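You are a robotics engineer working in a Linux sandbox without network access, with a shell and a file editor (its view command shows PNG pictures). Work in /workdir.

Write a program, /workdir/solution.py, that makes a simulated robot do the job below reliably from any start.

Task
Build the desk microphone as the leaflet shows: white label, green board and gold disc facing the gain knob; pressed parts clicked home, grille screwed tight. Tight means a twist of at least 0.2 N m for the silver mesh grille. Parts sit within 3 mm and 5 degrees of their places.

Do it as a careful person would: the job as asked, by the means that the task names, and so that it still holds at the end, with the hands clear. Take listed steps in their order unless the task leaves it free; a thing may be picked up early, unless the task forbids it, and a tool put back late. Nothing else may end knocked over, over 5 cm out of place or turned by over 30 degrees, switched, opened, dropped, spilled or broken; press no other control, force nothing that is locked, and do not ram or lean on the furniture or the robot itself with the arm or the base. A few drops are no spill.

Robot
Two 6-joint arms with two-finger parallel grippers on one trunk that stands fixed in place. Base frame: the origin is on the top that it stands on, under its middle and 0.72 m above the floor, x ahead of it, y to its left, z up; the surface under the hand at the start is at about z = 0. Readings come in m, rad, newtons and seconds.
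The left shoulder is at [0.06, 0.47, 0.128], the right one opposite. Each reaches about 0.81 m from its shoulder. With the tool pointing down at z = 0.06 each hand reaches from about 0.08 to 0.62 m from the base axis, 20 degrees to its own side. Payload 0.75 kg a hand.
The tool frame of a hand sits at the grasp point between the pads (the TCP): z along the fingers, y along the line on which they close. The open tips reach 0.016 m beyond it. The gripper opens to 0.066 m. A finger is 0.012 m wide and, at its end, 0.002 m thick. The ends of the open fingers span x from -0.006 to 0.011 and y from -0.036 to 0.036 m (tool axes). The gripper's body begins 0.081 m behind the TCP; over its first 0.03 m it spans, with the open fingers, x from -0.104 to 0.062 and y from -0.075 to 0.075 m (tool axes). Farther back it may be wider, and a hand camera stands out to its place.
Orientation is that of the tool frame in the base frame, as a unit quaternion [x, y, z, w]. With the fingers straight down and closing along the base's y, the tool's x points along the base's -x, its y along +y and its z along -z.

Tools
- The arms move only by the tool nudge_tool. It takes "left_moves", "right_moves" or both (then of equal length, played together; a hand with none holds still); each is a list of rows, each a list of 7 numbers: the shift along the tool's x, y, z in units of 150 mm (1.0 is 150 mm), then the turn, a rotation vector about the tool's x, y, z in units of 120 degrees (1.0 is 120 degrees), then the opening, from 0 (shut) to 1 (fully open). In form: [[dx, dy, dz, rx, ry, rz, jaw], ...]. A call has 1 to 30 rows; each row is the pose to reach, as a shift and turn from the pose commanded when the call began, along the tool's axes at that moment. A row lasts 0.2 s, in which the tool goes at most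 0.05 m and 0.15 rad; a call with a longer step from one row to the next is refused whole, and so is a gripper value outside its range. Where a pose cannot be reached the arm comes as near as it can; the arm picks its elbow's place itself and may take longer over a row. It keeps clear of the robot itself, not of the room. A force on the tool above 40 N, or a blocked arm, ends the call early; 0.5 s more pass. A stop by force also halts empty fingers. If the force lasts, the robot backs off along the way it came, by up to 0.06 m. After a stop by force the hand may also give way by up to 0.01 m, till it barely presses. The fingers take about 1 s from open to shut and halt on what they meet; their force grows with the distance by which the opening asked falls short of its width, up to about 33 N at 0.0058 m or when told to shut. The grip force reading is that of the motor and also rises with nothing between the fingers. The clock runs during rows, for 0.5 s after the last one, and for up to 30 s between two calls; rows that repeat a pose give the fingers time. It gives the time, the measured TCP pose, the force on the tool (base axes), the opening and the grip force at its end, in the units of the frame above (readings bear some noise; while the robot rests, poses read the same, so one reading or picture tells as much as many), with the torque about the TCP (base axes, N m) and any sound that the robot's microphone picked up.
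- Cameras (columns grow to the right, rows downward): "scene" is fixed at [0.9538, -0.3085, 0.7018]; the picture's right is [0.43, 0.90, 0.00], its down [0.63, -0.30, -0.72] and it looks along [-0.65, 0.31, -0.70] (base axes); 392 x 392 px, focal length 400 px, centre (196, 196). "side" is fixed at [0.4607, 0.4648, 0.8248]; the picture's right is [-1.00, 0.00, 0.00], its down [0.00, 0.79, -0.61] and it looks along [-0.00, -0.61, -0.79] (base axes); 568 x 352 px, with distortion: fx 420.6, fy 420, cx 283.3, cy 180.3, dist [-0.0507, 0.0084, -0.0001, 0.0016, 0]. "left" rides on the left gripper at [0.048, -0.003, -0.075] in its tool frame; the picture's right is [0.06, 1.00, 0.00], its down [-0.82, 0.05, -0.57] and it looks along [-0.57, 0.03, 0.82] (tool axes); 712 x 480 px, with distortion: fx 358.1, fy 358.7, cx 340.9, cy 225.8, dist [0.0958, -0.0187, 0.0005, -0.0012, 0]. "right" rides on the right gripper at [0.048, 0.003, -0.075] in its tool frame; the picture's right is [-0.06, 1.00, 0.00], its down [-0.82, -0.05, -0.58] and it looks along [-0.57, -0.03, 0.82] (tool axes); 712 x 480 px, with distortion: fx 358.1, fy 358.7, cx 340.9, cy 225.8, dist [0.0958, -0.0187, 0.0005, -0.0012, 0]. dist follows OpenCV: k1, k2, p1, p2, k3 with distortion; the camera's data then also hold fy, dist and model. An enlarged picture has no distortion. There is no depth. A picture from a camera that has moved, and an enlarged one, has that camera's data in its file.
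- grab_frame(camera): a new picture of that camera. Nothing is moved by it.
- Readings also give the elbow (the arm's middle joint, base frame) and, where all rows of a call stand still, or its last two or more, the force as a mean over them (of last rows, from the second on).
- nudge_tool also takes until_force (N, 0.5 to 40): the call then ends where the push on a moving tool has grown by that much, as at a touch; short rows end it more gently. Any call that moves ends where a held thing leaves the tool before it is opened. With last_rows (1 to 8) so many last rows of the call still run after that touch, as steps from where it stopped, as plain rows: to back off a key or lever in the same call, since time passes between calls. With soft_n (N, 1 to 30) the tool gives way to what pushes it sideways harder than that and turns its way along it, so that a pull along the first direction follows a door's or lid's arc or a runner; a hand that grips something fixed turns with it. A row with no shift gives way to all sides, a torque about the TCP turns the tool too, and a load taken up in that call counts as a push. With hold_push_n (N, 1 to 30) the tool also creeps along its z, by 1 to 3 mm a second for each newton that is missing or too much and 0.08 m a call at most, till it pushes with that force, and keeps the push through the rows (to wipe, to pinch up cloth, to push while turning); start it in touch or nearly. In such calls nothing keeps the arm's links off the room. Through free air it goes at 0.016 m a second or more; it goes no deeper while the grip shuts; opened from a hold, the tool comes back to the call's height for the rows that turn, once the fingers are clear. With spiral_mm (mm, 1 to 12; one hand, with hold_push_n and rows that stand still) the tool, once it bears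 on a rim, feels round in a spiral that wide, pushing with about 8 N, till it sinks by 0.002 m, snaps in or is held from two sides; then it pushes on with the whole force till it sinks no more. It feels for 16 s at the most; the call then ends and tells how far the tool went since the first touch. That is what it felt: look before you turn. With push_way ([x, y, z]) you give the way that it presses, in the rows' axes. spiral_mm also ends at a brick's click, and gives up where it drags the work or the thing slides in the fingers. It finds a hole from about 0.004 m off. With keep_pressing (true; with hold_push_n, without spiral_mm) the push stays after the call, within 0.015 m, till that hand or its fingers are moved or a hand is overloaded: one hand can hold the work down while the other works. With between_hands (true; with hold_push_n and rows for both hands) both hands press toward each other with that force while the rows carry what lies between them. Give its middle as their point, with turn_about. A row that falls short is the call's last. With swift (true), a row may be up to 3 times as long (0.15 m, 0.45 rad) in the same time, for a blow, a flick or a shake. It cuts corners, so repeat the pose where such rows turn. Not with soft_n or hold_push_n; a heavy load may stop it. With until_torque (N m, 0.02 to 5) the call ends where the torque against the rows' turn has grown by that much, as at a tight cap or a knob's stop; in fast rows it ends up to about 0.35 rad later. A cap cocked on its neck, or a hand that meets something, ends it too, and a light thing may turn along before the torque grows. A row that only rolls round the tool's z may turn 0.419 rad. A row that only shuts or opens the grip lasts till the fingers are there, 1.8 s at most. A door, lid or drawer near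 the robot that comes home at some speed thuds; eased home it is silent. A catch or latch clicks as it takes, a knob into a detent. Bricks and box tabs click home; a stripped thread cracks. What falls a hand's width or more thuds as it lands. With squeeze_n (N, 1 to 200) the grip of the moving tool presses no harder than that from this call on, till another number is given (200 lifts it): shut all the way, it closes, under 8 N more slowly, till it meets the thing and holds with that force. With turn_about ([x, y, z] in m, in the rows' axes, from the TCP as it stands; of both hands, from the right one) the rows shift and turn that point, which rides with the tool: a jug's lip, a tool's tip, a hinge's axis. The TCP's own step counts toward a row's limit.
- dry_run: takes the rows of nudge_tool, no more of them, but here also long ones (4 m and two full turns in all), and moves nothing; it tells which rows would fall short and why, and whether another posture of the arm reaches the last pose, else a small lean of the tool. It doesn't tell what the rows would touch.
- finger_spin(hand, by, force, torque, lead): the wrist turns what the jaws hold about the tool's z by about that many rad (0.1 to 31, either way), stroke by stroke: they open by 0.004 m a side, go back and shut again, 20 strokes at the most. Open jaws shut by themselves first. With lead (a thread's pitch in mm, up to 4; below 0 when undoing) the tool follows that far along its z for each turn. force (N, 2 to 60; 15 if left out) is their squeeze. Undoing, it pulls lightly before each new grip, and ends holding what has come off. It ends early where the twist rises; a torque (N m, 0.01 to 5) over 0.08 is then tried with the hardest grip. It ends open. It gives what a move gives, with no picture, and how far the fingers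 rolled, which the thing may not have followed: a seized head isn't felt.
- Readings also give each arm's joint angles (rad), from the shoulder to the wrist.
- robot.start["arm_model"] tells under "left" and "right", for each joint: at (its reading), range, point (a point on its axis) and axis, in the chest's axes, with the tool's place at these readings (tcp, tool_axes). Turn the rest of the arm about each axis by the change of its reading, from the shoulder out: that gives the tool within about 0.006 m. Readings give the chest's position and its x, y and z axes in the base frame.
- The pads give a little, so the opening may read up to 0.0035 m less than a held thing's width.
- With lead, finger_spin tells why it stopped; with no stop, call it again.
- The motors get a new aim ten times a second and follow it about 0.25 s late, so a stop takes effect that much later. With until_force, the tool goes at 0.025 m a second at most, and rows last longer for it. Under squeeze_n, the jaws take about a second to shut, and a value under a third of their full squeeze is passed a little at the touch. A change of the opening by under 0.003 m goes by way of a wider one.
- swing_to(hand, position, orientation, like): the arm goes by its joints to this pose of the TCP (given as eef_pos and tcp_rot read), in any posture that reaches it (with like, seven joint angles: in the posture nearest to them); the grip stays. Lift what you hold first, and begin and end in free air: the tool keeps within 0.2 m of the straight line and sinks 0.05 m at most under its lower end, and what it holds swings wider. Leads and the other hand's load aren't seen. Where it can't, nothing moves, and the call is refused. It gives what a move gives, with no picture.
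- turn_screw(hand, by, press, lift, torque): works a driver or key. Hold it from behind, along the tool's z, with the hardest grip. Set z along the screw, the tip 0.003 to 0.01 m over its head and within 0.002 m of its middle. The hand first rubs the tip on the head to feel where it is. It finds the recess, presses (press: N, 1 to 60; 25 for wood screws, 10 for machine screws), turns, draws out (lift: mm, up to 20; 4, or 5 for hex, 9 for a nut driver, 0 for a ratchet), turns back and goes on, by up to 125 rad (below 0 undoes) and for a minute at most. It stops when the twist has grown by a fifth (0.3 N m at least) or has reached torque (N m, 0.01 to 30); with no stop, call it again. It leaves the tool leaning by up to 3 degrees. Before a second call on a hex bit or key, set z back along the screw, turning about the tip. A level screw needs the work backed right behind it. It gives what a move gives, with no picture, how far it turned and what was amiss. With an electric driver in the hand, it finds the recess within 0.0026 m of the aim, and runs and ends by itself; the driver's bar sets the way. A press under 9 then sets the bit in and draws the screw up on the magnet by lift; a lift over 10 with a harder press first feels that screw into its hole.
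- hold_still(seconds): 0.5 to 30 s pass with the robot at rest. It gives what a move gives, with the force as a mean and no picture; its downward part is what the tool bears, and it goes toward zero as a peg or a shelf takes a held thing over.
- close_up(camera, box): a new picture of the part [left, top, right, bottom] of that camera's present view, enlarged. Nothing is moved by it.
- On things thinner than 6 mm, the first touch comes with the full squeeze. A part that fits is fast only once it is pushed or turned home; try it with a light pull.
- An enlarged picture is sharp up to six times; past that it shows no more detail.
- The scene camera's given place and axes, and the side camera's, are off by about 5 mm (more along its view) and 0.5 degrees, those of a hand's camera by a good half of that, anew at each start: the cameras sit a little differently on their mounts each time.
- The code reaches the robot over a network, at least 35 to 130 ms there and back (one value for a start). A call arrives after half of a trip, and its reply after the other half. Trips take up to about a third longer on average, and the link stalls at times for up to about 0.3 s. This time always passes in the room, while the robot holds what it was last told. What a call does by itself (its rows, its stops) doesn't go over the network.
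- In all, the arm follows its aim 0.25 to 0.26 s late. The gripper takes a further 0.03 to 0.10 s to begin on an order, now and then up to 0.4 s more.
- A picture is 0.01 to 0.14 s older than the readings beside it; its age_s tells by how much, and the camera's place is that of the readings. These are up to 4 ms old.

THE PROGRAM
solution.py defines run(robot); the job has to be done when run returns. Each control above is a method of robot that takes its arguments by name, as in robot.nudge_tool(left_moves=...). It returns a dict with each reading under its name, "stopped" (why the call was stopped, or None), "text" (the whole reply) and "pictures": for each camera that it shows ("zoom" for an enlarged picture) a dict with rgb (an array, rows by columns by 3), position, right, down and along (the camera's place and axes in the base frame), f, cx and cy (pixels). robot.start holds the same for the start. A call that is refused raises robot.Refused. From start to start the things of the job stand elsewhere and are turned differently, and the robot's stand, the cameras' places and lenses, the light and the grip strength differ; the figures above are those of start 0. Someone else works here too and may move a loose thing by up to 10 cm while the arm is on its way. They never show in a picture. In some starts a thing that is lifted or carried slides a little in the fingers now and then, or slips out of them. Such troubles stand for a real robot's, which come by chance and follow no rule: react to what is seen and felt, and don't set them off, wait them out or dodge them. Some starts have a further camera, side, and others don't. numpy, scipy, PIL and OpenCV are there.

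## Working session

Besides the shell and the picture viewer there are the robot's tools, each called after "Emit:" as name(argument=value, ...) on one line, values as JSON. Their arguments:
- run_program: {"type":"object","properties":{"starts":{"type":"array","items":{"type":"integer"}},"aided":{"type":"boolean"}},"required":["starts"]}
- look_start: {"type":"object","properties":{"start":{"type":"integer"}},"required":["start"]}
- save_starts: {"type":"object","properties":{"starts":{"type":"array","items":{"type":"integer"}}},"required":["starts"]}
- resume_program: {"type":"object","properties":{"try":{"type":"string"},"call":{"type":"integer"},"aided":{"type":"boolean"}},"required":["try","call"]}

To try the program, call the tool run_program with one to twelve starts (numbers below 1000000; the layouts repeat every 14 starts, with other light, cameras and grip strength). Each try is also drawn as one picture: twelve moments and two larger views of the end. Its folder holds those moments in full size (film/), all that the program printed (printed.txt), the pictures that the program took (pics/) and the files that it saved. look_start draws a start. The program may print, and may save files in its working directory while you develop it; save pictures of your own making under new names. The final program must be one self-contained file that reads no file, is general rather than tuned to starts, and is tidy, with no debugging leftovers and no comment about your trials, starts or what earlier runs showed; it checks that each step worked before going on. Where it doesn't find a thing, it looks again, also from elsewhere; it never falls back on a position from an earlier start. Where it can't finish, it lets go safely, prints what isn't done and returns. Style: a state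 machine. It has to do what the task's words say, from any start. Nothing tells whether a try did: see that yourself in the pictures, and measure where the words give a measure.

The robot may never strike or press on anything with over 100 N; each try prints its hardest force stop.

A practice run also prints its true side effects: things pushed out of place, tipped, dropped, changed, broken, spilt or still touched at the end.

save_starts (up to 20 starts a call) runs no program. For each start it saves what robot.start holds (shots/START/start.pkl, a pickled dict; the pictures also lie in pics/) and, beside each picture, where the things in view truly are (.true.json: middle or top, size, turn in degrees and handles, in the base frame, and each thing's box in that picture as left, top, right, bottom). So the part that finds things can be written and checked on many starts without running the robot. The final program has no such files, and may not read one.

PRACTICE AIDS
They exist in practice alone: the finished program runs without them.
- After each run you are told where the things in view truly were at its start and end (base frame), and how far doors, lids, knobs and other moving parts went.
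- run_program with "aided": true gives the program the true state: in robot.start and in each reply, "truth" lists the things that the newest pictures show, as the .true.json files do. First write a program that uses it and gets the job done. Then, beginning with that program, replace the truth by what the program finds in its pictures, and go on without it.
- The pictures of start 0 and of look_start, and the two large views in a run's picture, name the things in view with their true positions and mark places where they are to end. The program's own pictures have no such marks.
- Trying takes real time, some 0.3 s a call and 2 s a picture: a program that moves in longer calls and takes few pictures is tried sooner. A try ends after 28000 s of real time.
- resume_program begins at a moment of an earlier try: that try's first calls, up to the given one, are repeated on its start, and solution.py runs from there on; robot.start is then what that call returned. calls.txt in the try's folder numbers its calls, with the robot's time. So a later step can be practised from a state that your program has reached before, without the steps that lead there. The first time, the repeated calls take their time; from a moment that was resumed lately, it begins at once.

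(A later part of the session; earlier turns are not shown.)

```bash
cd /workdir && cat search.py parts.py devrun.py stub.py stub_drop.py ed.py build.py
```

```text
from parts import *


# ---------------------------------------------------------------- finding things

# Mean and spread of brightness, redness and blueness, as logarithms of ratios to the board's wood.
COLOURS = {
    "wood": ((-0.08, 0, 0), (0.22, 0.04, 0.07)), "black": ((-1.1, -0.11, 0.22), (0.33, 0.08, 0.14)),
    "silver": ((-0.1, -0.12, 0.22), (0.35, 0.06, 0.08)), "orange": ((-0.3, 0.35, -0.25), (0.3, 0.12, 0.22)),
    "green": ((-0.9, -0.55, 0), (0.35, 0.2, 0.25)), "blue": ((-0.6, -0.45, 0.68), (0.4, 0.2, 0.17)),
    "gold": ((-0.45, 0.14, -0.48), (0.35, 0.08, 0.22)), "red": ((-0.6, 0.85, 0.18), (0.35, 0.15, 0.14))}
HUES = {name: i for i, name in enumerate([*COLOURS, "mesh"])}
HUES["white"] = HUES["silver"]
BOARD_HALF = np.array([0.3, 0.15])
BOARD = placed([box("wood", (-300, 300), (-150, 150), (-7, 0))], np.eye(4))


def grid(xs, ys):
    return np.stack(np.meshgrid(xs, ys), -1).reshape(-1, 2)


def on_board(board, margin, spacing):
    """Evenly spaced points in the board's plane, up to `margin` beyond its edges."""
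    flat = grid(*(np.arange(-half, half + 1e-6, spacing) for half in BOARD_HALF + margin))
    return carry(board, np.c_[flat, np.zeros(len(flat))])


def find_board(picture):
    """The board is the rectangle of its size that is warmer in colour than what lies around it."""
    cell, xs, ys = 0.01, np.arange(-0.2, 1.0, 0.01), np.arange(-0.7, 0.7, 0.01)
    places = np.c_[grid(xs, ys), np.full(len(xs) * len(ys), BOARD_TOP)]
    pixels = picture.project(places).reshape(len(ys), len(xs), 2)
    rgb = sample(picture.smooth, pixels) + 8
    warmth = np.log(rgb[..., 0] / rgb[..., 2])
    valid = (picture.holds(pixels) & (rgb[..., 1] > 75) & (warmth < 0.9) & (warmth > -0.2)).astype(np.float32)
    offsets, best = grid(*[np.arange(-37, 38) * cell] * 2), (-np.inf, None)
    for yaw in np.arange(0, np.pi, 3 * DEG):
        beyond = (abs(offsets @ turn(UP * yaw)[:2, :2]) - BOARD_HALF).max(1).reshape(75, 75)
        means = []
        for zone, least in ((beyond < 0, 0.6), ((beyond > 0) & (beyond < 0.035), 0.3)):
            total, share = (cv2.filter2D(image, -1, zone / zone.sum(), borderType=cv2.BORDER_CONSTANT) for image in (warmth * valid, valid))
            means.append(total / np.maximum(share, least) if least > 0.5 else (total + 0.01) / (share + 0.02))
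        contrast = (means[0] - means[1]).ravel()
        best = max(best, (contrast.max(), upright(places[contrast.argmax()], yaw)), key=lambda pair: pair[0])
    fit = locate(picture, BOARD, best[1], doubt([8 * MM, 8 * MM, 0.1 * MM], [1e-3, 1e-3, 2 * DEG]))
    return upright([*fit.T[:2, 3], BOARD_TOP], yaw_of(fit.T)) if best[0] > 0.1 and fit.support > 0.2 else None


def wood_colour(picture, board):
    """The board's colour in this picture, or None if too little of it shows."""
    points = on_board(board, -0.03, 0.01)
    pixels = picture.project(points)
    shown = picture.holds(pixels) & (cast(picture.screen, picture.eye, points - picture.eye)[0] > 1)
    if shown.sum() < 100:
        return None
    rgb = sample(picture.smooth, pixels[None, shown])[0] + 8
    warmth = np.log(rgb[:, 0] / rgb[:, 2])
    plain = (warmth > 0.2) & (warmth < 0.9) & (rgb[:, 1] > 75)
    return np.median(rgb[plain], axis=0) if plain.sum() > 60 else None


def hue_maps(picture, wood):
    """For each of HUES, how likely each pixel is to show it."""
    logs = np.log((picture.smooth + 8) / np.float32(wood))
    features = np.stack([logs.mean(2), logs[..., 0] - logs[..., 1], logs[..., 2] - logs[..., 1]], -1)
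    odds = np.array([(1 + (((features - np.float32(mean)) / np.float32(spread)) ** 2).sum(2) / 6) ** -4.5 for mean, spread in COLOURS.values()])
    maps = odds / (odds.sum(0) + 0.002)
    return np.r_[maps, [maps[HUES["silver"]] + maps[HUES["black"]]]]


def silhouette(picture, body, T, size=48, span=1.3):
    """A square of pixels around the body, how far their rays go to meet it, and the number of the solid met (-1 for none)."""
    body = shifted(body, T)
    shown = picture.project(corners(body))
    middle, half = (shown.min(0) + shown.max(0)) / 2, span / 2 * np.ptp(shown, axis=0).max()
    pixels = middle + grid(*[np.linspace(-half, half, size)] * 2)
    depth, solid = cast(body, picture.eye, picture.rays(pixels))
    return pixels, depth, np.where(np.isfinite(depth), solid, -1)


class Pattern:
    """Coloured points on a body's visible side, and points just around it that should differ from their neighbours."""

    def __init__(self, picture, body, T, count=80):
        pixels, depth, solid = silhouette(picture, body, T)
        inside = solid >= 0
        away, nearest = distance_transform_edt(~inside.reshape(48, 48), return_indices=True)
        nearest = (nearest[0] * 48 + nearest[1]).ravel()
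        around = (away.ravel() > 1.5) & (away.ravel() < 4.5)
        hues = np.array([HUES[s.colour] for s, _ in body])[solid[nearest]]
        share = np.bincount(hues[inside], minlength=len(HUES))[hues] + 1.0
        rng = np.random.default_rng(0)
        chosen = np.concatenate([rng.choice(len(pixels), count, p=odds / odds.sum()) for odds in (inside / np.sqrt(share) + 1e-12, around + 1e-12)])
        self.offsets = picture.eye + picture.rays(pixels[chosen]) * np.minimum(depth[nearest][chosen, None], 9) - T[:3, 3]
        self.hues, inside = hues[chosen], inside[chosen]
        self.zones = np.array([inside & (self.hues == hue) for hue in np.unique(self.hues[inside])] + [~inside], np.float32).T

    def match(self, picture, maps, places):
        """How well the picture's colours agree, from 0 to 1, with the body at each of the places."""
        pixels = picture.project(places[:, None] + self.offsets)
        shown = picture.holds(pixels, 0)
        u, v = np.where(shown[..., None], pixels.round(), 0).astype(int).transpose(2, 0, 1)
        likeness = (maps[self.hues, v, u] * shown) @ self.zones / np.maximum(shown @ self.zones, 1)
        inner = np.exp(np.log(likeness[:, :-1] + 0.01) @ self.zones[:, :-1].sum(0) / max(self.zones[:, :-1].sum(), 1))
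        return inner * (1 - likeness[:, -1]) * np.clip(shown.mean(1) * 2 - 0.6, 0, 1)


def likely_places(picture, maps, body, rests, places, count=3):
    """For each of the poses in which the body may rest, the best matching of the places, as (match, pose) pairs."""
    pixels = picture.project(places + UP * corners(shifted(body, rests[-1]))[:, 2].mean())
    places, pixels = places[picture.holds(pixels, 0)], pixels[picture.holds(pixels, 0)].astype(int)
    if len(places):
        size = int(np.ptp(picture.project(corners(body) + places.mean(0)), axis=0).max()) + 1
        colours = maps[list({HUES[solid.colour] for solid, _ in body} - {HUES["silver"]})].sum(0)
        places = places[cv2.blur(colours, (size, size))[pixels[:, 1], pixels[:, 0]] > 0.04]
    blocks, found = np.floor(places[:, :2] / 0.12), []
    for rest in rests if len(places) else ():
        scores = np.zeros(len(places))
        for block in np.unique(blocks, axis=0):
            here = (blocks == block).all(1)
            scores[here] = Pattern(picture, body, pose(places[here].mean(0)) @ rest).match(picture, maps, places[here] + rest[:3, 3])
        for _ in range(count):
            best = scores.argmax()
            found.append((scores[best], pose(places[best]) @ rest))
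            scores[np.linalg.norm(places - places[best], axis=1) < 0.02] = 0
    return [guess for guess in found if guess[0] > 0.06]


def colour_match(picture, maps, body, T):
    return Pattern(picture, body, T, 200).match(picture, maps, T[None, :3, 3])[0]


def blank(picture, maps, body):
    """Wipes from the colour maps what the body covers."""
    mask = np.zeros(maps.shape[1:], np.uint8)
    for piece in body:
        outline = np.clip(picture.project(corners([piece])), -3000, 3000).round().astype(np.int32)
        cv2.fillConvexPoly(mask, cv2.convexHull(outline), 1)
    maps[:, mask > 0] = 0


def front_evidence(picture, maps, body, T):
    """Whether the body's front mark shows where it should (above 0), or is missing there (below 0)."""
    pixels, depth, _ = silhouette(picture, body[-1:], T, 30, 2.2)
    seen = (cast(shifted(body[:-1], T) + picture.screen, picture.eye, picture.rays(pixels))[0] > depth) & picture.holds(pixels)
    if not seen.any():
        return 0.0
    likeness = sample(maps[HUES[body[-1][0].colour]], pixels[None])[0]
    inner, outer = likeness[seen].mean(), likeness[np.isinf(depth)].mean()
    return min(seen.mean() * 20, 1) * (inner * max(1 - 3 * outer, 0) - 0.15)


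def facings(picture, maps, body, T):
    """The body's poses when turned from T in steps of 15 degrees, and how well the picture bears out each."""
    cov, poses, scores = doubt(0.5 * MM, [0.3 * DEG, 0.3 * DEG, 4 * DEG]), [], []
    for step in range(24):
        turned = T @ upright((0, 0, 0), step * 15 * DEG)
        fit = refine([picture], body, turned, turned, cov, cov, 1)
        evidence = front_evidence(picture, maps, body, fit.T)
        poses.append(fit.T)
        scores.append(fit.support + max(2 * evidence, 0.3 * evidence))
    return poses, np.array(scores)
from vision import *


# ---------------------------------------------------------------- the kit

BOARD_TOP = 7 * MM
SHAFT = pose((0, -40 * MM, 0))
DISC = pose((0, 0, 24.7 * MM), turn((np.pi / 2, 0, 0)))


class Part:
    """A part of the kit, with its frame at the middle of its foot. A keyed part's last solid marks its front, toward -y."""

    def __init__(self, title, solids, seat, keyed=False):
        self.title, self.keyed = title, keyed
        self.body = placed(solids, np.eye(4))
        self.seat = pose(np.array(seat) * MM)
        points = corners(self.body)
        self.radius, self.height = np.hypot(points[:, 0], points[:, 1]).max(), points[:, 2].max()


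KIT = {
    "stand": Part("desk stand", [
        Lathe("black", [(0, 0), (64.6, 0), (66, 1.4), (66, 10.7), (65.3, 11.8), (35, 17), (0, 17)], smooth=True),
        rod("black", 9, 17, 50.1), peg("silver", 4.95, 50.1, 60, 1.2), rod("black", 2.9, 17, 24.6, SHAFT),
        Lathe("silver", [(2.9, 24.7), (0, 24.7)], SHAFT)], (0, 0, 0), keyed=True),
    "knob": Part("gain knob", [
        Lathe("orange", [(0, 0), (8.8, 0), (8.8, 12.3), (8.1, 13.7), (0, 13.7)], smooth=True),
        Lathe("silver", [(6.8, 14), (0, 14)])], (0, -40, 18)),
    "mount": Part("shock mount", [
        sleeve("black", 25.44, 29, 11.9, 31.8), rod("black", 15.65, 0, 19.6), peg("silver", 4.95, 19.6, 29.5, 1.1),
        Lathe("white", [(29.1, 15.5), (29.1, 27.6)], arc=30.5 * DEG)], (0, 0, 50), keyed=True),
    "chassis": Part("chassis", [
        rod("black", 23, 0, 22), Lathe("silver", [(20.2, 22), (20.2, 23), (18.55, 27), (0, 27)]),
        box("silver", (-17, 17), (-4, 4), (27, 78)), Lathe("silver", [(0, 78), (20.07, 78), (20.07, 86), (18.55, 90), (0, 90)]),
        peg("silver", 5, 90, 98, 1.3), box("green", (-14.2, 14.2), (-4.3, -3), (28, 77.5))], (0, 0, 70), keyed=True),
    "tube": Part("body tube", [sleeve("blue", 21.35, 23.05, 0, 50)], (0, 0, 92)),
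    "ring": Part("trim ring", [sleeve("gold", 21.3, 24, 0, 10)], (0, 0, 142)),
    "capsule": Part("capsule", [
        box("white", (-8.9, 8.9), (-8.9, 8.9), (0, 9.9)),
        Lathe("black", [(0, -4.9), (14.4, -4.9), (14.9, -4.4), (14.9, 4.4), (14.4, 4.9), (0, 4.9)], DISC, smooth=True),
        Lathe("gold", [(13.6, 5.3), (0, 5.3)], DISC)], (0, 0, 160), keyed=True),
    "grille": Part("mesh grille", [
        Lathe("mesh", [(0, 0), (23.5, 0), (23.5, 49.9)]), Lathe("silver", [(23.5, 49.9), (21.15, 56.2), (0, 56.2)])], (0, 0, 152.3)),
    "foam": Part("foam windscreen", [
        Lathe("red", [(0, 0), (28, 0), (29, 3), (29, 40), (27, 47), (21, 53), (11, 56), (0, 57)], smooth=True)], (0, 0, 162)),
}
"""dev wrapper: logs states, fits and truth; pickles the job at each state for resuming"""
import job as J, bench as B, arm as A, pickle, sys, time, traceback, os, re
from job import *
from dev import NAMES, truthd
from shapes_dev import draw
np.set_printoptions(linewidth=200,suppress=True,precision=3)
U=np.array([MM,MM,MM,DEG,DEG,DEG])
def fmt(s): return ' '.join('%.1f'%v for v in s/U)
G=dict(n=0,truth={},k=0,t=0,job=None)
LOG=None
def log(*a): print(*a,file=LOG,flush=True)
class Spy:
    def __init__(s,robot): s.robot=robot; s.start=robot.start; s.Refused=robot.Refused; s.note(robot.start)
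    def note(s,r):
        for n,t in truthd(r.get('truth') or []).items():
            o=G['truth'].get(n); G['truth'][n]=t
            if o and 'tilt' in t and 'shirt' not in n and not G.get('trace') and (np.linalg.norm(np.subtract(o['centre'],t['centre']))>.004 or abs(o['tilt']-t['tilt'])>3):
                j=G['job']
                if not(j and j.held and j.todo and NAMES[j.name]==n): log('      TRUTH',G['n'],n,o['centre'],'->',t['centre'],'yaw',o['yaw'],t['yaw'],'tilt',t['tilt'])
    def __getattr__(s,name):
        def f(**k):
            j=G['job']; key=j and j.arm and j.arm.side+'_moves'
            if name=='nudge_tool' and G.get('state')=='carry' and j.name in G.get('drop',()) and key in k and len(k[key])>=7 and j.held:
                G['drop']=[n for n in G['drop'] if n!=j.name]; rows=k[key]; i=int(np.random.default_rng(G['n']).integers(1,len(rows)-4)); w=min((j.arm.width+.012)/.066,1)
                rows=rows[:i]+[r[:6]+[w] for r in rows[i:i+3]]; r=s.robot.nudge_tool(**{key:rows}); log('      DROP',j.name,'row',i,'of',len(k[key]),np.round(r[j.arm.side+'_eef_pos'],3)); G['n']+=1
                r=dict(s.robot.nudge_tool(**{key:[[0]*7]*5})); r['stopped']='the held thing left the tool'
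            else: r=getattr(s.robot,name)(**k)
            G['n']+=1; s.note(r); G['t']=r.get('time_s',G['t'])
            if 'left_eef_pos' in r:
                w=' | '.join(l for l in r['text'].split('\n') if not re.match(r'(left|right|chest|time)[_ ]',l))
                if w.strip() or r['stopped']: log('      SAID',G['n'],w[:300])
            if G.get('trace') and 'left_eef_pos' in r and G['job'].arm:
                a=G['job'].arm; sd=a.side; t=G['truth']; g=t.get(NAMES['grille'],{}); st=t.get(NAMES['stand'],{})
                log('   #%d rows %d'%(G['n'],len(k.get(sd+'_moves',()))),(np.array(r[sd+'_eef_pos'])*1e3).round(1),'q',np.degrees(np.array(r[sd+'_joint angles'])[a.used]).round(1),'F',r[sd+'_ft_force'],'M',r[sd+'_moment'],'w%.1f'%(r[sd+'_grip_width']*1e3),'g',g.get('centre'),g.get('yaw'),g.get('tilt'),'s',st.get('yaw'),st.get('tilt'))
            if G['n']>=G.get('until',1e9): raise KeyError('enough')
            return r
        return f
real_locate=J.locate
def spy_locate(pic,body,T,cov,*a):
    f=real_locate(pic,body,T,cov,*a); who=sys._getframe(1).f_code.co_name; G['k']+=1
    log('    %d %s s%.2f n%d d %s'%(G['n'],who,f.support,f.count,fmt(step_between(T,f.T))))
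    if G.get('dump',1):
        cv2.imwrite('o/%04d_%d_%s.jpg'%(G['n'],G['k'],who),draw(pic,[(body,f.T,(0,255,0))])[::-1,::-1,::-1],[1,88])
        pickle.dump(dict(png=cv2.imencode('.jpg',pic.rgb,[1,97])[1],camera=pic.camera,f=pic.f,centre=pic.centre,screen=pic.screen,body=body,T=T,cov=cov,fit=f.T),open('o/%04d_%d_%s.pkl'%(G['n'],G['k'],who),'wb'))
    return f
J.locate=B.locate=A.locate=spy_locate
real_measure=Job.measure
def measure(s):
    g=real_measure(s); M=inverse(s.seat.T)@s.arm.tool@s.held.T; rel=step_between(np.eye(4),M)
    if not s.part.keyed: rel[3:]=np.cross(UP,M[:3,2])
    t=G['truth'].get(NAMES[s.name]); st=G['truth'].get(NAMES['stand']); tr=''
    if t and st: tr='true z %.0f xy %s tilt %s'%((t['foot_top_z'][0]-.007-s.part.seat[2,3])/MM,(carry(inverse(upright(st['centre'],st['yaw']*DEG)),t['centre'])-s.part.seat[:3,3])[:2].__truediv__(MM).round(0),t['tilt'])
    log('  REL',fmt(rel),'c%d'%s.catches,'F',s.arm.force.round(0),'w',s.arm.width,tr); return g
Job.measure=measure
real_refit=Job.refit_held
def refit(s,*a):
    b=s.slid(); p=real_refit(s,*a)
    if abs(s.slid()-b)>2*MM: log('  SLID %s %.1f -> %.1f lean %.1f'%(s.name,b/MM,s.slid()/MM,lean_of(s.grip@s.held.T)/DEG))
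    return p
Job.refit_held=refit
def wrap_state(name):
    f=getattr(Job,name)
    def g(s):
        if sys._getframe(1).f_code.co_name=='run':
            st=G['truth'].get(NAMES['stand'],{}); log('%d t%.0f STATE %s %s %s'%(G['n'],G['t'],name,s.todo[:1],s.arm and s.arm.side),*([st.get('centre'),st.get('yaw')] if name=='choose' else [])); r=s.rig.robot; s.rig.robot=None
            if name in('examine','rearrange','choose','carry','align','screw','grasp','recover','inspect','press'): pickle.dump((s,name,{k:v for k,v in G.items() if k!='job'}),open('st/%04d.pkl'%G['n'],'wb'))
            s.rig.robot=r
        G['state']=name; G['trace']=name in('regrasp','stroke','tighten')
        try: return f(s)
        except Exception as e: log('  SETBACK',e); raise
    g.__name__=name; setattr(Job,name,g)
for n in 'search choose approach grasp carry align enter press release inspect regrip screw regrasp stroke tighten advance examine rearrange set_right put_back recover give_up finish'.split(): wrap_state(n)
def run(robot,resume=None,**opt):
    global LOG
    LOG=open('log.txt','w'); os.makedirs('o',exist_ok=True); os.makedirs('st',exist_ok=True); t0=time.time()
    if resume:
        job,state,g=pickle.load(open('/workdir/runs/'+resume,'rb')); G.update(g); job.rig.robot=Spy(robot)
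    else:
        job,state=Job(Spy(robot)),'search'
        job.rig.lenses={c:dict(p,rgb=np.zeros(p['rgb'].shape[:2],np.bool_)) for c,p in job.rig.lenses.items()}
    G['job']=job; G.update(opt)
    try: job.run(getattr(job,state))
    except Exception: log(traceback.format_exc()); print(traceback.format_exc()[-600:])
    print('calls',G['n'],'sim %.0f real %.0f'%(G['t'],time.time()-t0))
import sys; sys.path.insert(0,'/workdir')
import devrun
def run(robot): devrun.run(robot)
import sys,os; sys.path.insert(0,'/workdir')
import devrun
DROPS=[['chassis'],['capsule'],['mount','capsule'],['knob','chassis'],['ring','tube']]
def run(robot):
    s=int(os.getcwd().split('start')[-1]); devrun.run(robot,drop=DROPS[s%5])
def edit(fn,pairs):
    s=open(fn).read()
    for a,b in pairs:
        if isinstance(a,tuple):
            i=s.index(a[0]); j=s.index(a[1],i); s=s[:i]+b+s[j:]
        else:
            assert s.count(a)==1,(a,s.count(a)); s=s.replace(a,b)
    open(fn,'w').write(s)
"""concatenates the modules into one file"""
import re,sys
out=['"""Builds the desk microphone: finds each part by fitting its shape to the pictures, and puts it in under the eye of the hand\'s camera."""']
for m in 'vision parts search arm bench job'.split():
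    out.append(re.sub(r'^from \w+ import \*\n+','',open(m+'.py').read()).rstrip()+'\n\n')
open(sys.argv[1] if len(sys.argv)>1 else 'final.py','w').write('\n'.join(out).rstrip()+'\n')
```

```bash
cd /workdir && cat vision.py
```

```text
import re
from itertools import product
from typing import NamedTuple

import cv2
import numpy as np
from scipy.ndimage import distance_transform_edt, maximum_filter, uniform_filter1d
from scipy.spatial import ConvexHull
from scipy.spatial.transform import Rotation

MM = 0.001
DEG = np.pi / 180
UP = np.array([0.0, 0.0, 1.0])


# ---------------------------------------------------------------- rigid poses

def pose(position=(0, 0, 0), rotation=None):
    T = np.eye(4)
    T[:3, 3] = position
    if rotation is not None:
        T[:3, :3] = rotation
    return T


def turn(vector):
    return Rotation.from_rotvec(vector).as_matrix()


def turn_vector(R):
    return Rotation.from_matrix(R).as_rotvec()


def upright(position, yaw=0.0):
    return pose(position, turn(UP * yaw))


def inverse(T):
    return pose(-T[:3, :3].T @ T[:3, 3], T[:3, :3].T)


def carry(T, points):
    return np.asarray(points) @ T[:3, :3].T + T[:3, 3]


def nudged(T, step):
    """T shifted by step[:3] and turned about its own origin by step[3:], both in base axes."""
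    return pose(T[:3, 3] + step[:3], turn(step[3:]) @ T[:3, :3])


def step_between(A, B):
    """The step for which nudged(A, step) is B."""
    return np.r_[B[:3, 3] - A[:3, 3], turn_vector(B[:3, :3] @ A[:3, :3].T)]


def unit(v):
    return v / np.maximum(np.linalg.norm(v, axis=-1, keepdims=True), 1e-12)


def wrap(angle):
    return (angle + np.pi) % (2 * np.pi) - np.pi


def yaw_of(T):
    return np.arctan2(T[1, 0] - T[0, 1], T[0, 0] + T[1, 1])


def heading_of(vector):
    return np.arctan2(vector[1], vector[0])


def level(heading):
    return np.array([np.cos(heading), np.sin(heading), 0])


def lean_of(T):
    return np.arccos(np.clip(T[2, 2], -1, 1))


def doubt(shift, tilt, lever=(0, 0, 0)):
    """Covariance of a step: standard shifts, and standard turns about a pivot `lever` behind the origin."""
    A = np.eye(6)
    A[:3, 3:] = np.cross(np.eye(3), lever).T
    return A @ np.diag(np.r_[np.ones(3) * shift, np.ones(3) * tilt] ** 2) @ A.T


# ---------------------------------------------------------------- solids

class Lathe:
    """A surface of revolution. The (radius, height) profile, in mm, has the material on its left."""

    def __init__(self, colour, profile, place=None, smooth=False, arc=np.pi):
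        self.colour, self.smooth, self.arc = colour, smooth, arc
        self.place = np.eye(4) if place is None else place
        self.profile = np.array(profile, float) * MM
        run = unit(np.diff(self.profile, axis=0))
        self.normals = np.c_[run[:, 1], -run[:, 0]]

    def cast(self, eye, rays):
        """How far along each ray the surface is first met."""
        o, d = carry(inverse(self.place), eye), rays @ self.place[:3, :3]
        first = np.full(len(d), np.inf)
        with np.errstate(all="ignore"):
            for (r0, z0), (r1, z1) in zip(self.profile[:-1], self.profile[1:]):
                if abs(z1 - z0) < 1e-7:
                    t = (z0 - o[2]) / d[:, 2]
                    r = np.hypot(o[0] + t * d[:, 0], o[1] + t * d[:, 1])
                    first = np.where((t > 0) & (t < first) & ((r - r0) * (r - r1) <= 0), t, first)
                    continue
                slope = (r1 - r0) / (z1 - z0)
                r, dr = r0 + slope * (o[2] - z0), slope * d[:, 2]
                a = d[:, 0] ** 2 + d[:, 1] ** 2 - dr ** 2
                b = o[0] * d[:, 0] + o[1] * d[:, 1] - r * dr
                root = np.sqrt(b * b - a * (o[0] ** 2 + o[1] ** 2 - r * r))
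                for t in ((-b - root) / a, (-b + root) / a):
                    z = o[2] + t * d[:, 2]
                    met = (t > 0) & (t < first) & ((z - z0) * (z - z1) <= 0)
                    if self.arc < np.pi:
                        met &= abs(np.arctan2(o[0] + t * d[:, 0], -o[1] - t * d[:, 1])) < self.arc
                    first = np.where(met, t, first)
        return first

    def edges(self, eye, spacing):
        """Rows of point, tangent, outward direction and weight along the rims and outlines."""
        o, rows = carry(inverse(self.place), eye), []
        closed = np.allclose(self.profile[0], self.profile[-1])
        last = len(self.normals) - 1

        def add(angle, r, z, tangent, normal, weight):
            out = np.c_[np.sin(angle), -np.cos(angle), 0 * angle]
            if tangent is None:
                along = np.cross(UP, out)
            else:
                along = out * tangent[0] + UP * tangent[1]
            rows.append(np.c_[out * np.c_[r] + UP * np.c_[z], along, out * normal[0] + UP * normal[1], weight + 0 * angle])

        for i, (r, z) in enumerate(self.profile[:-1] if closed else self.profile):
            if r < 1e-6:
                continue
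            sides = self.normals[[i - 1 if i or closed else 0, min(i, last)]]
            count = int(2 * self.arc * r / spacing) + 6
            angle = ((np.arange(count) + 0.5) / count * 2 - 1) * self.arc
            reach = o[0] * np.sin(angle) - o[1] * np.cos(angle) - r
            faces = sum((n[0] * reach + n[1] * (o[2] - z) > 0).astype(int) for n in sides)
            add(angle, r, z, None, unit(sides.sum(0)), np.array([0, 1, 0 if self.smooth else 0.6])[faces])
        for p, q, n in zip(self.profile[:-1], self.profile[1:], self.normals):
            if n[0] < 1e-3:
                continue
            count = int(np.linalg.norm(q - p) / spacing + 0.5)
            r, z = (p + np.c_[(np.arange(count) + 0.5) / max(count, 1)] * (q - p)).T
            cosine = (n[0] * p[0] + n[1] * (p[1] - o[2])) / (n[0] * max(np.hypot(o[0], o[1]), 1e-9))
            for side in (-1, 1):
                if self.arc < np.pi:
                    add(np.full(count, side * self.arc), r, z, unit(q - p), n, 1.0)
                else:
                    angle = np.arctan2(o[0], -o[1]) + side * np.arccos(np.clip(cosine, -1, 1))
                    add(np.full(count, angle), r, z, unit(q - p), n, float(abs(cosine) < 1))
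        return moved_edges(self.place, np.concatenate(rows))

    def corners(self):
        angle = np.arange(12) * np.pi / 6
        return carry(self.place, [(r * np.sin(a), r * np.cos(a), z) for r, z in self.profile for a in angle])


class Block:
    """A convex solid with flat faces, given by its corners in mm."""

    def __init__(self, colour, corners):
        self.colour = colour
        self.points = np.array(corners, float) * MM
        hull = ConvexHull(self.points)
        self.planes = np.unique(hull.equations.round(7), axis=0)
        self.creases = []
        for i, (face, beside) in enumerate(zip(hull.simplices, hull.neighbors)):
            for k, j in enumerate(beside):
                if i < j and hull.equations[i, :3] @ hull.equations[j, :3] < 0.995:
                    self.creases.append((*sorted(np.delete(face, k)), hull.equations[i], hull.equations[j]))
        self.creases.sort(key=lambda crease: crease[:2])

    def cast(self, eye, rays):
        gap, rate = self.planes @ np.r_[eye, 1], rays @ self.planes[:, :3].T
        t = -gap / np.where(abs(rate) < 1e-12, 1e-12, rate)
        enter = np.where(rate <= -1e-12, t, 0).max(1)
        leave = np.where(rate > -1e-12, t, np.inf).min(1)
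        return np.where(enter < leave, enter, np.inf)

    def edges(self, eye, spacing):
        rows = []
        for i, j, a, b in self.creases:
            p, q = self.points[i], self.points[j]
            count = int(np.linalg.norm(q - p) / spacing + 0.5)
            faces = int(a @ np.r_[eye, 1] > 0) + int(b @ np.r_[eye, 1] > 0)
            rest = np.r_[unit(q - p), unit(a[:3] + b[:3]), (0, 1, 0.6)[faces]]
            rows.append(np.c_[p + np.c_[(np.arange(count) + 0.5) / max(count, 1)] * (q - p), np.tile(rest, (count, 1))])
        return np.concatenate(rows)

    def corners(self):
        return self.points


def moved_edges(T, rows):
    R = T[:3, :3]
    return np.c_[carry(T, rows[:, :3]), rows[:, 3:6] @ R.T, rows[:, 6:9] @ R.T, rows[:, 9]]


def box(colour, xs, ys, zs):
    return Block(colour, [(x, y, z) for x in xs for y in ys for z in zs])


def peg(colour, half, foot, top, chamfer):
    levels = ((half, foot), (half, top - chamfer), (half - chamfer, top))
    return Block(colour, [(x * h, y * h, z) for h, z in levels for x in (-1, 1) for y in (-1, 1)])


def rod(colour, radius, foot, top, place=None):
    return Lathe(colour, [(0, foot), (radius, foot), (radius, top), (0, top)], place)


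def sleeve(colour, inner, outer, foot, top):
    return Lathe(colour, [(inner, foot), (outer, foot), (outer, top), (inner, top), (inner, foot)])


def placed(solids, T):
    """A body: a list of (solid, pose) pairs."""
    return [(solid, T) for solid in solids]


def shifted(body, T):
    return [(solid, T @ at) for solid, at in body]


def cast(body, eye, rays):
    """For each ray, how far it goes before it meets the body, and the number of the solid that it meets."""
    if not body:
        return np.full(len(rays), np.inf), np.zeros(len(rays), int)
    each = np.array([solid.cast(carry(inverse(at), eye), rays @ at[:3, :3]) for solid, at in body])
    return each.min(0), each.argmin(0)


def corners(body):
    return np.concatenate([carry(at, solid.corners()) for solid, at in body])


# ---------------------------------------------------------------- pictures

class Picture:
    """An undistorted picture with its camera; `screen` is whatever may hide things in it."""

    def __init__(self, rgb, camera, f, centre, screen=()):
        self.rgb, self.camera, self.f, self.centre = rgb, camera, f, np.array(centre, float)
        self.eye, self.screen = camera[:3, 3], list(screen)
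        self.size = np.array(rgb.shape[1::-1])
        self.smooth = cv2.GaussianBlur(rgb.astype(np.float32), (0, 0), 0.8)
        self.slopes = [cv2.Sobel(self.smooth, cv2.CV_32F, *order, scale=1 / 8) for order in ((1, 0), (0, 1))]

    def reduced(self, factor):
        size = np.maximum((self.size / factor).round().astype(int), 8)
        scale = size[0] / self.size[0]
        rgb = cv2.warpAffine(cv2.GaussianBlur(self.rgb, (0, 0), 0.4 * factor),
                             np.array([[scale, 0, 0], [0, scale, 0]]), tuple(int(v) for v in size))
        return Picture(rgb, self.camera, self.f * scale, self.centre * scale, self.screen)

    def project(self, points):
        local = carry(inverse(self.camera), points)
        return self.centre + self.f * local[..., :2] / np.maximum(local[..., 2:], 1e-3)

    def rays(self, pixels):
        return np.c_[(pixels - self.centre) / self.f, np.ones(len(pixels))] @ self.camera[:3, :3].T

    def holds(self, pixels, border=3):
        return ((pixels > border) & (pixels < self.size - 1 - border)).all(-1)

    def pixel_rates(self, points, origin):
        """How the pixels of points change with a step of their body about its origin."""
        local = carry(inverse(self.camera), points)
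        axes = self.camera[:3, :3].T
        rate = self.f / local[:, 2, None, None] * (axes[:2] - local[:, :2, None] / local[:, 2, None, None] * axes[2])
        return np.concatenate([rate, np.cross((points - origin)[:, None], rate)], 2)


def sample(image, pixels):
    return cv2.remap(image, pixels.astype(np.float32), None, cv2.INTER_LINEAR, borderMode=cv2.BORDER_CONSTANT)


class Outline:
    """The edges that a body at pose T shows in a picture, as points with normals."""

    def __init__(self, picture, body, T, spacing=5.0, border=3):
        self.picture = picture
        body = shifted(body, T)
        distance = np.linalg.norm(corners(body) - picture.eye, axis=1).mean()
        rows = np.concatenate([moved_edges(at, solid.edges(carry(inverse(at), picture.eye), spacing * distance / picture.f))
                               for solid, at in body])
        shown = (rows[:, 9] > 0) & picture.holds(picture.project(rows[:, :3]), border)
        probe = rows[shown, :3] + 0.2 * MM * rows[shown, 6:9]
        shown[shown] = cast(body + picture.screen, picture.eye, probe - picture.eye)[0] > 1
        self.shown, rows = shown, rows[shown]
        self.points, self.pixels = rows[:, :3], picture.project(rows[:, :3])
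        self.rates = picture.pixel_rates(self.points, T[:3, 3])
        along = np.einsum("nij,nj->ni", self.rates[:, :, :3], rows[:, 3:6])
        self.weights = rows[:, 9] * np.minimum(np.linalg.norm(along, axis=1) * distance / picture.f + 0.2, 1)
        self.tangents = unit(along)
        self.normals = self.tangents[:, ::-1] * (-1, 1)
        self.jacobian = np.einsum("ni,nij->nj", self.normals, self.rates)

    def candidates(self, reach, keep=6):
        """Offsets and strengths (0 to 1) of the picture's edges along each normal."""
        offsets = np.arange(-reach - 1, reach + 1.1, 0.5)
        line = self.pixels[:, None] + offsets[:, None] * self.normals[:, None]
        gx, gy = (sum(sample(slope, line + k * self.tangents[:, None]) for k in (-1.5, 0, 1.5)) / 3
                  for slope in self.picture.slopes)
        across, along = (np.sqrt(((gx * v[:, 0, None, None] + gy * v[:, 1, None, None]) ** 2).mean(2))
                         for v in (self.normals, self.tangents))
        contrast = np.maximum(across - 1.5 * along - 0.4 * uniform_filter1d(across, 21, axis=1) - 0.3, 0)
        before, here, after = across[:, :-2], across[:, 1:-1], across[:, 2:]
        strength = np.where((here > before) & (here >= after), (contrast / (contrast + 3.0))[:, 1:-1], 0)
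        places = offsets[1:-1] + 0.25 * (before - after) / np.minimum(before - 2 * here + after, -1e-6)
        best = np.argsort(-strength, axis=1)[:, :keep]
        strength = np.take_along_axis(strength, best, 1)
        return np.where(strength > 0, np.take_along_axis(places, best, 1), 1e3), strength


class Fit:
    """A fitted pose with its covariance, the share of the model's edges that were found, and their number."""

    def __init__(self, T, cov, support=0.0, count=0):
        self.T, self.cov, self.support, self.count = T, cov, support, count


def refine(pictures, body, T, prior, cov, scatter=None, rounds=3):
    """Pulls the body's edges onto the pictures' edges, from T and from starts scattered about it."""
    stiffness, rng = np.linalg.inv(cov), np.random.default_rng(0)
    fit = Fit(T, cov)
    for _ in range(rounds):
        outlines = [o for o in (Outline(p, body, fit.T) for p in pictures) if len(o.points)]
        if sum(len(o.points) for o in outlines) < 12:
            return Fit(T, cov)
        J = np.concatenate([o.jacobian for o in outlines])
        weights = np.concatenate([o.weights for o in outlines])
        spread = 0.5 if scatter is None else np.percentile(np.sqrt(np.einsum("ni,ij,nj->n", J, scatter, J)), 80)
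        places, strengths = map(np.concatenate, zip(*(o.candidates(int(min(3 * spread + 3, 30))) for o in outlines)))
        off, trust = step_between(prior, fit.T), min(1.0, 120 / weights.sum())

        def match(steps, width):
            miss = places - (steps @ J.T)[:, :, None]
            pull = strengths * np.exp(-0.5 * (miss / width) ** 2)
            best = pull.argmax(2)[:, :, None]
            return np.take_along_axis(pull, best, 2)[:, :, 0] * weights, np.take_along_axis(miss, best, 2)[:, :, 0]

        def merit(steps, width):
            return match(steps, width)[0].sum(1) * trust - 0.5 * np.einsum("ki,ij,kj->k", steps + off, stiffness, steps + off)

        steps = np.zeros((1, 6))
        widths = [1.5, 1.0, 0.8]
        if scatter is not None:
            width = max(1.5, spread / 2)
            steps = np.r_[steps, rng.multivariate_normal(np.zeros(6), scatter, 400, method="eigh")]
            steps = steps[np.argsort(-merit(steps, width))[:16]]
            widths = list(np.geomspace(width, 0.8, 8))
        for width in widths:
            pull, miss = match(steps, width)
            pull *= trust / width ** 2
            H = np.einsum("kn,ni,nj->kij", pull, J, J, optimize=True) + stiffness
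            steps = steps + np.linalg.solve(H, ((pull * miss) @ J - (steps + off) @ stiffness)[:, :, None])[:, :, 0]
        best = merit(steps, 1.0).argmax()
        support = match(steps[best:best + 1], 1.0)[0].sum() / weights.sum()
        fit = Fit(nudged(fit.T, steps[best]), np.linalg.inv(H[best]), support, len(J))
        scatter = None
    return fit


def best_shifts(picture, outline, reach, count):
    """The shifts in the picture at which the outline finds most edges of its own direction."""
    gx, gy = picture.slopes
    maps, pad = [], reach + 40
    for angle in np.arange(8) * np.pi / 8:
        c, s = np.float32(np.cos(angle)), np.float32(np.sin(angle))
        contrast = np.maximum(np.sqrt(((c * gx + s * gy) ** 2).mean(2)) - np.sqrt(((c * gy - s * gx) ** 2).mean(2)), 0)
        strength = cv2.GaussianBlur(cv2.dilate(contrast / (contrast + 5), np.ones((3, 3))), (0, 0), 0.8)
        maps.append(np.pad(strength - 0.5 * cv2.blur(strength, (15, 15)), pad, constant_values=0.05))
    bins = np.round(np.arctan2(outline.normals[:, 1], outline.normals[:, 0]) * 8 / np.pi).astype(int) % 8
    score = np.zeros((2 * reach + 1, 2 * reach + 1))
    for (u, v), k, weight in zip(outline.pixels.round().astype(int) + pad, bins, outline.weights):
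        score += weight * maps[k][v - reach:v + reach + 1, u - reach:u + reach + 1]
    rows, columns = np.nonzero(score == maximum_filter(score, 7))
    order = np.argsort(-score[rows, columns])[:count]
    return np.c_[columns[order], rows[order]] - reach


def locate(picture, body, T, cov, tries=4):
    """Finds the body in the picture, given a guess T of covariance cov."""
    outline = Outline(picture, body, T)
    if len(outline.points) < 12:
        return Fit(T, cov)
    rate = outline.rates.mean(0)
    common = rate @ cov @ rate.T
    spread = np.sqrt(np.linalg.eigvalsh(common)[-1])
    if spread < 3:
        return refine([picture], body, T, T, cov, cov)
    extent = np.ptp(outline.pixels, axis=0).max()
    factor = np.clip(min(spread / 5, extent / 70), 1, 4)
    small = picture.reduced(factor) if factor > 1.2 else picture
    factor = picture.f / small.f
    gain = cov @ rate.T @ np.linalg.inv(common + np.eye(2) * (1.5 * factor) ** 2)
    rest = cov - gain @ rate @ cov
    shifts = best_shifts(small, Outline(small, body, T, 3.0, -10), int(min(3.5 * spread / factor + 2, 150)), tries)
    fits = [refine([small], body, nudged(T, gain @ shift * factor), T, cov, rest, 2) for shift in shifts]
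    stiffness = np.linalg.inv(cov)

    def worth(fit):
        off = step_between(T, fit.T)
        return fit.support * min(1.0, 0.5 + fit.count / max(f.count + 1 for f in fits)) - 0.002 * off @ stiffness @ off

    best = max(fits, key=worth)
    return refine([picture], body, best.T, T, cov, 4 * best.cov)
```

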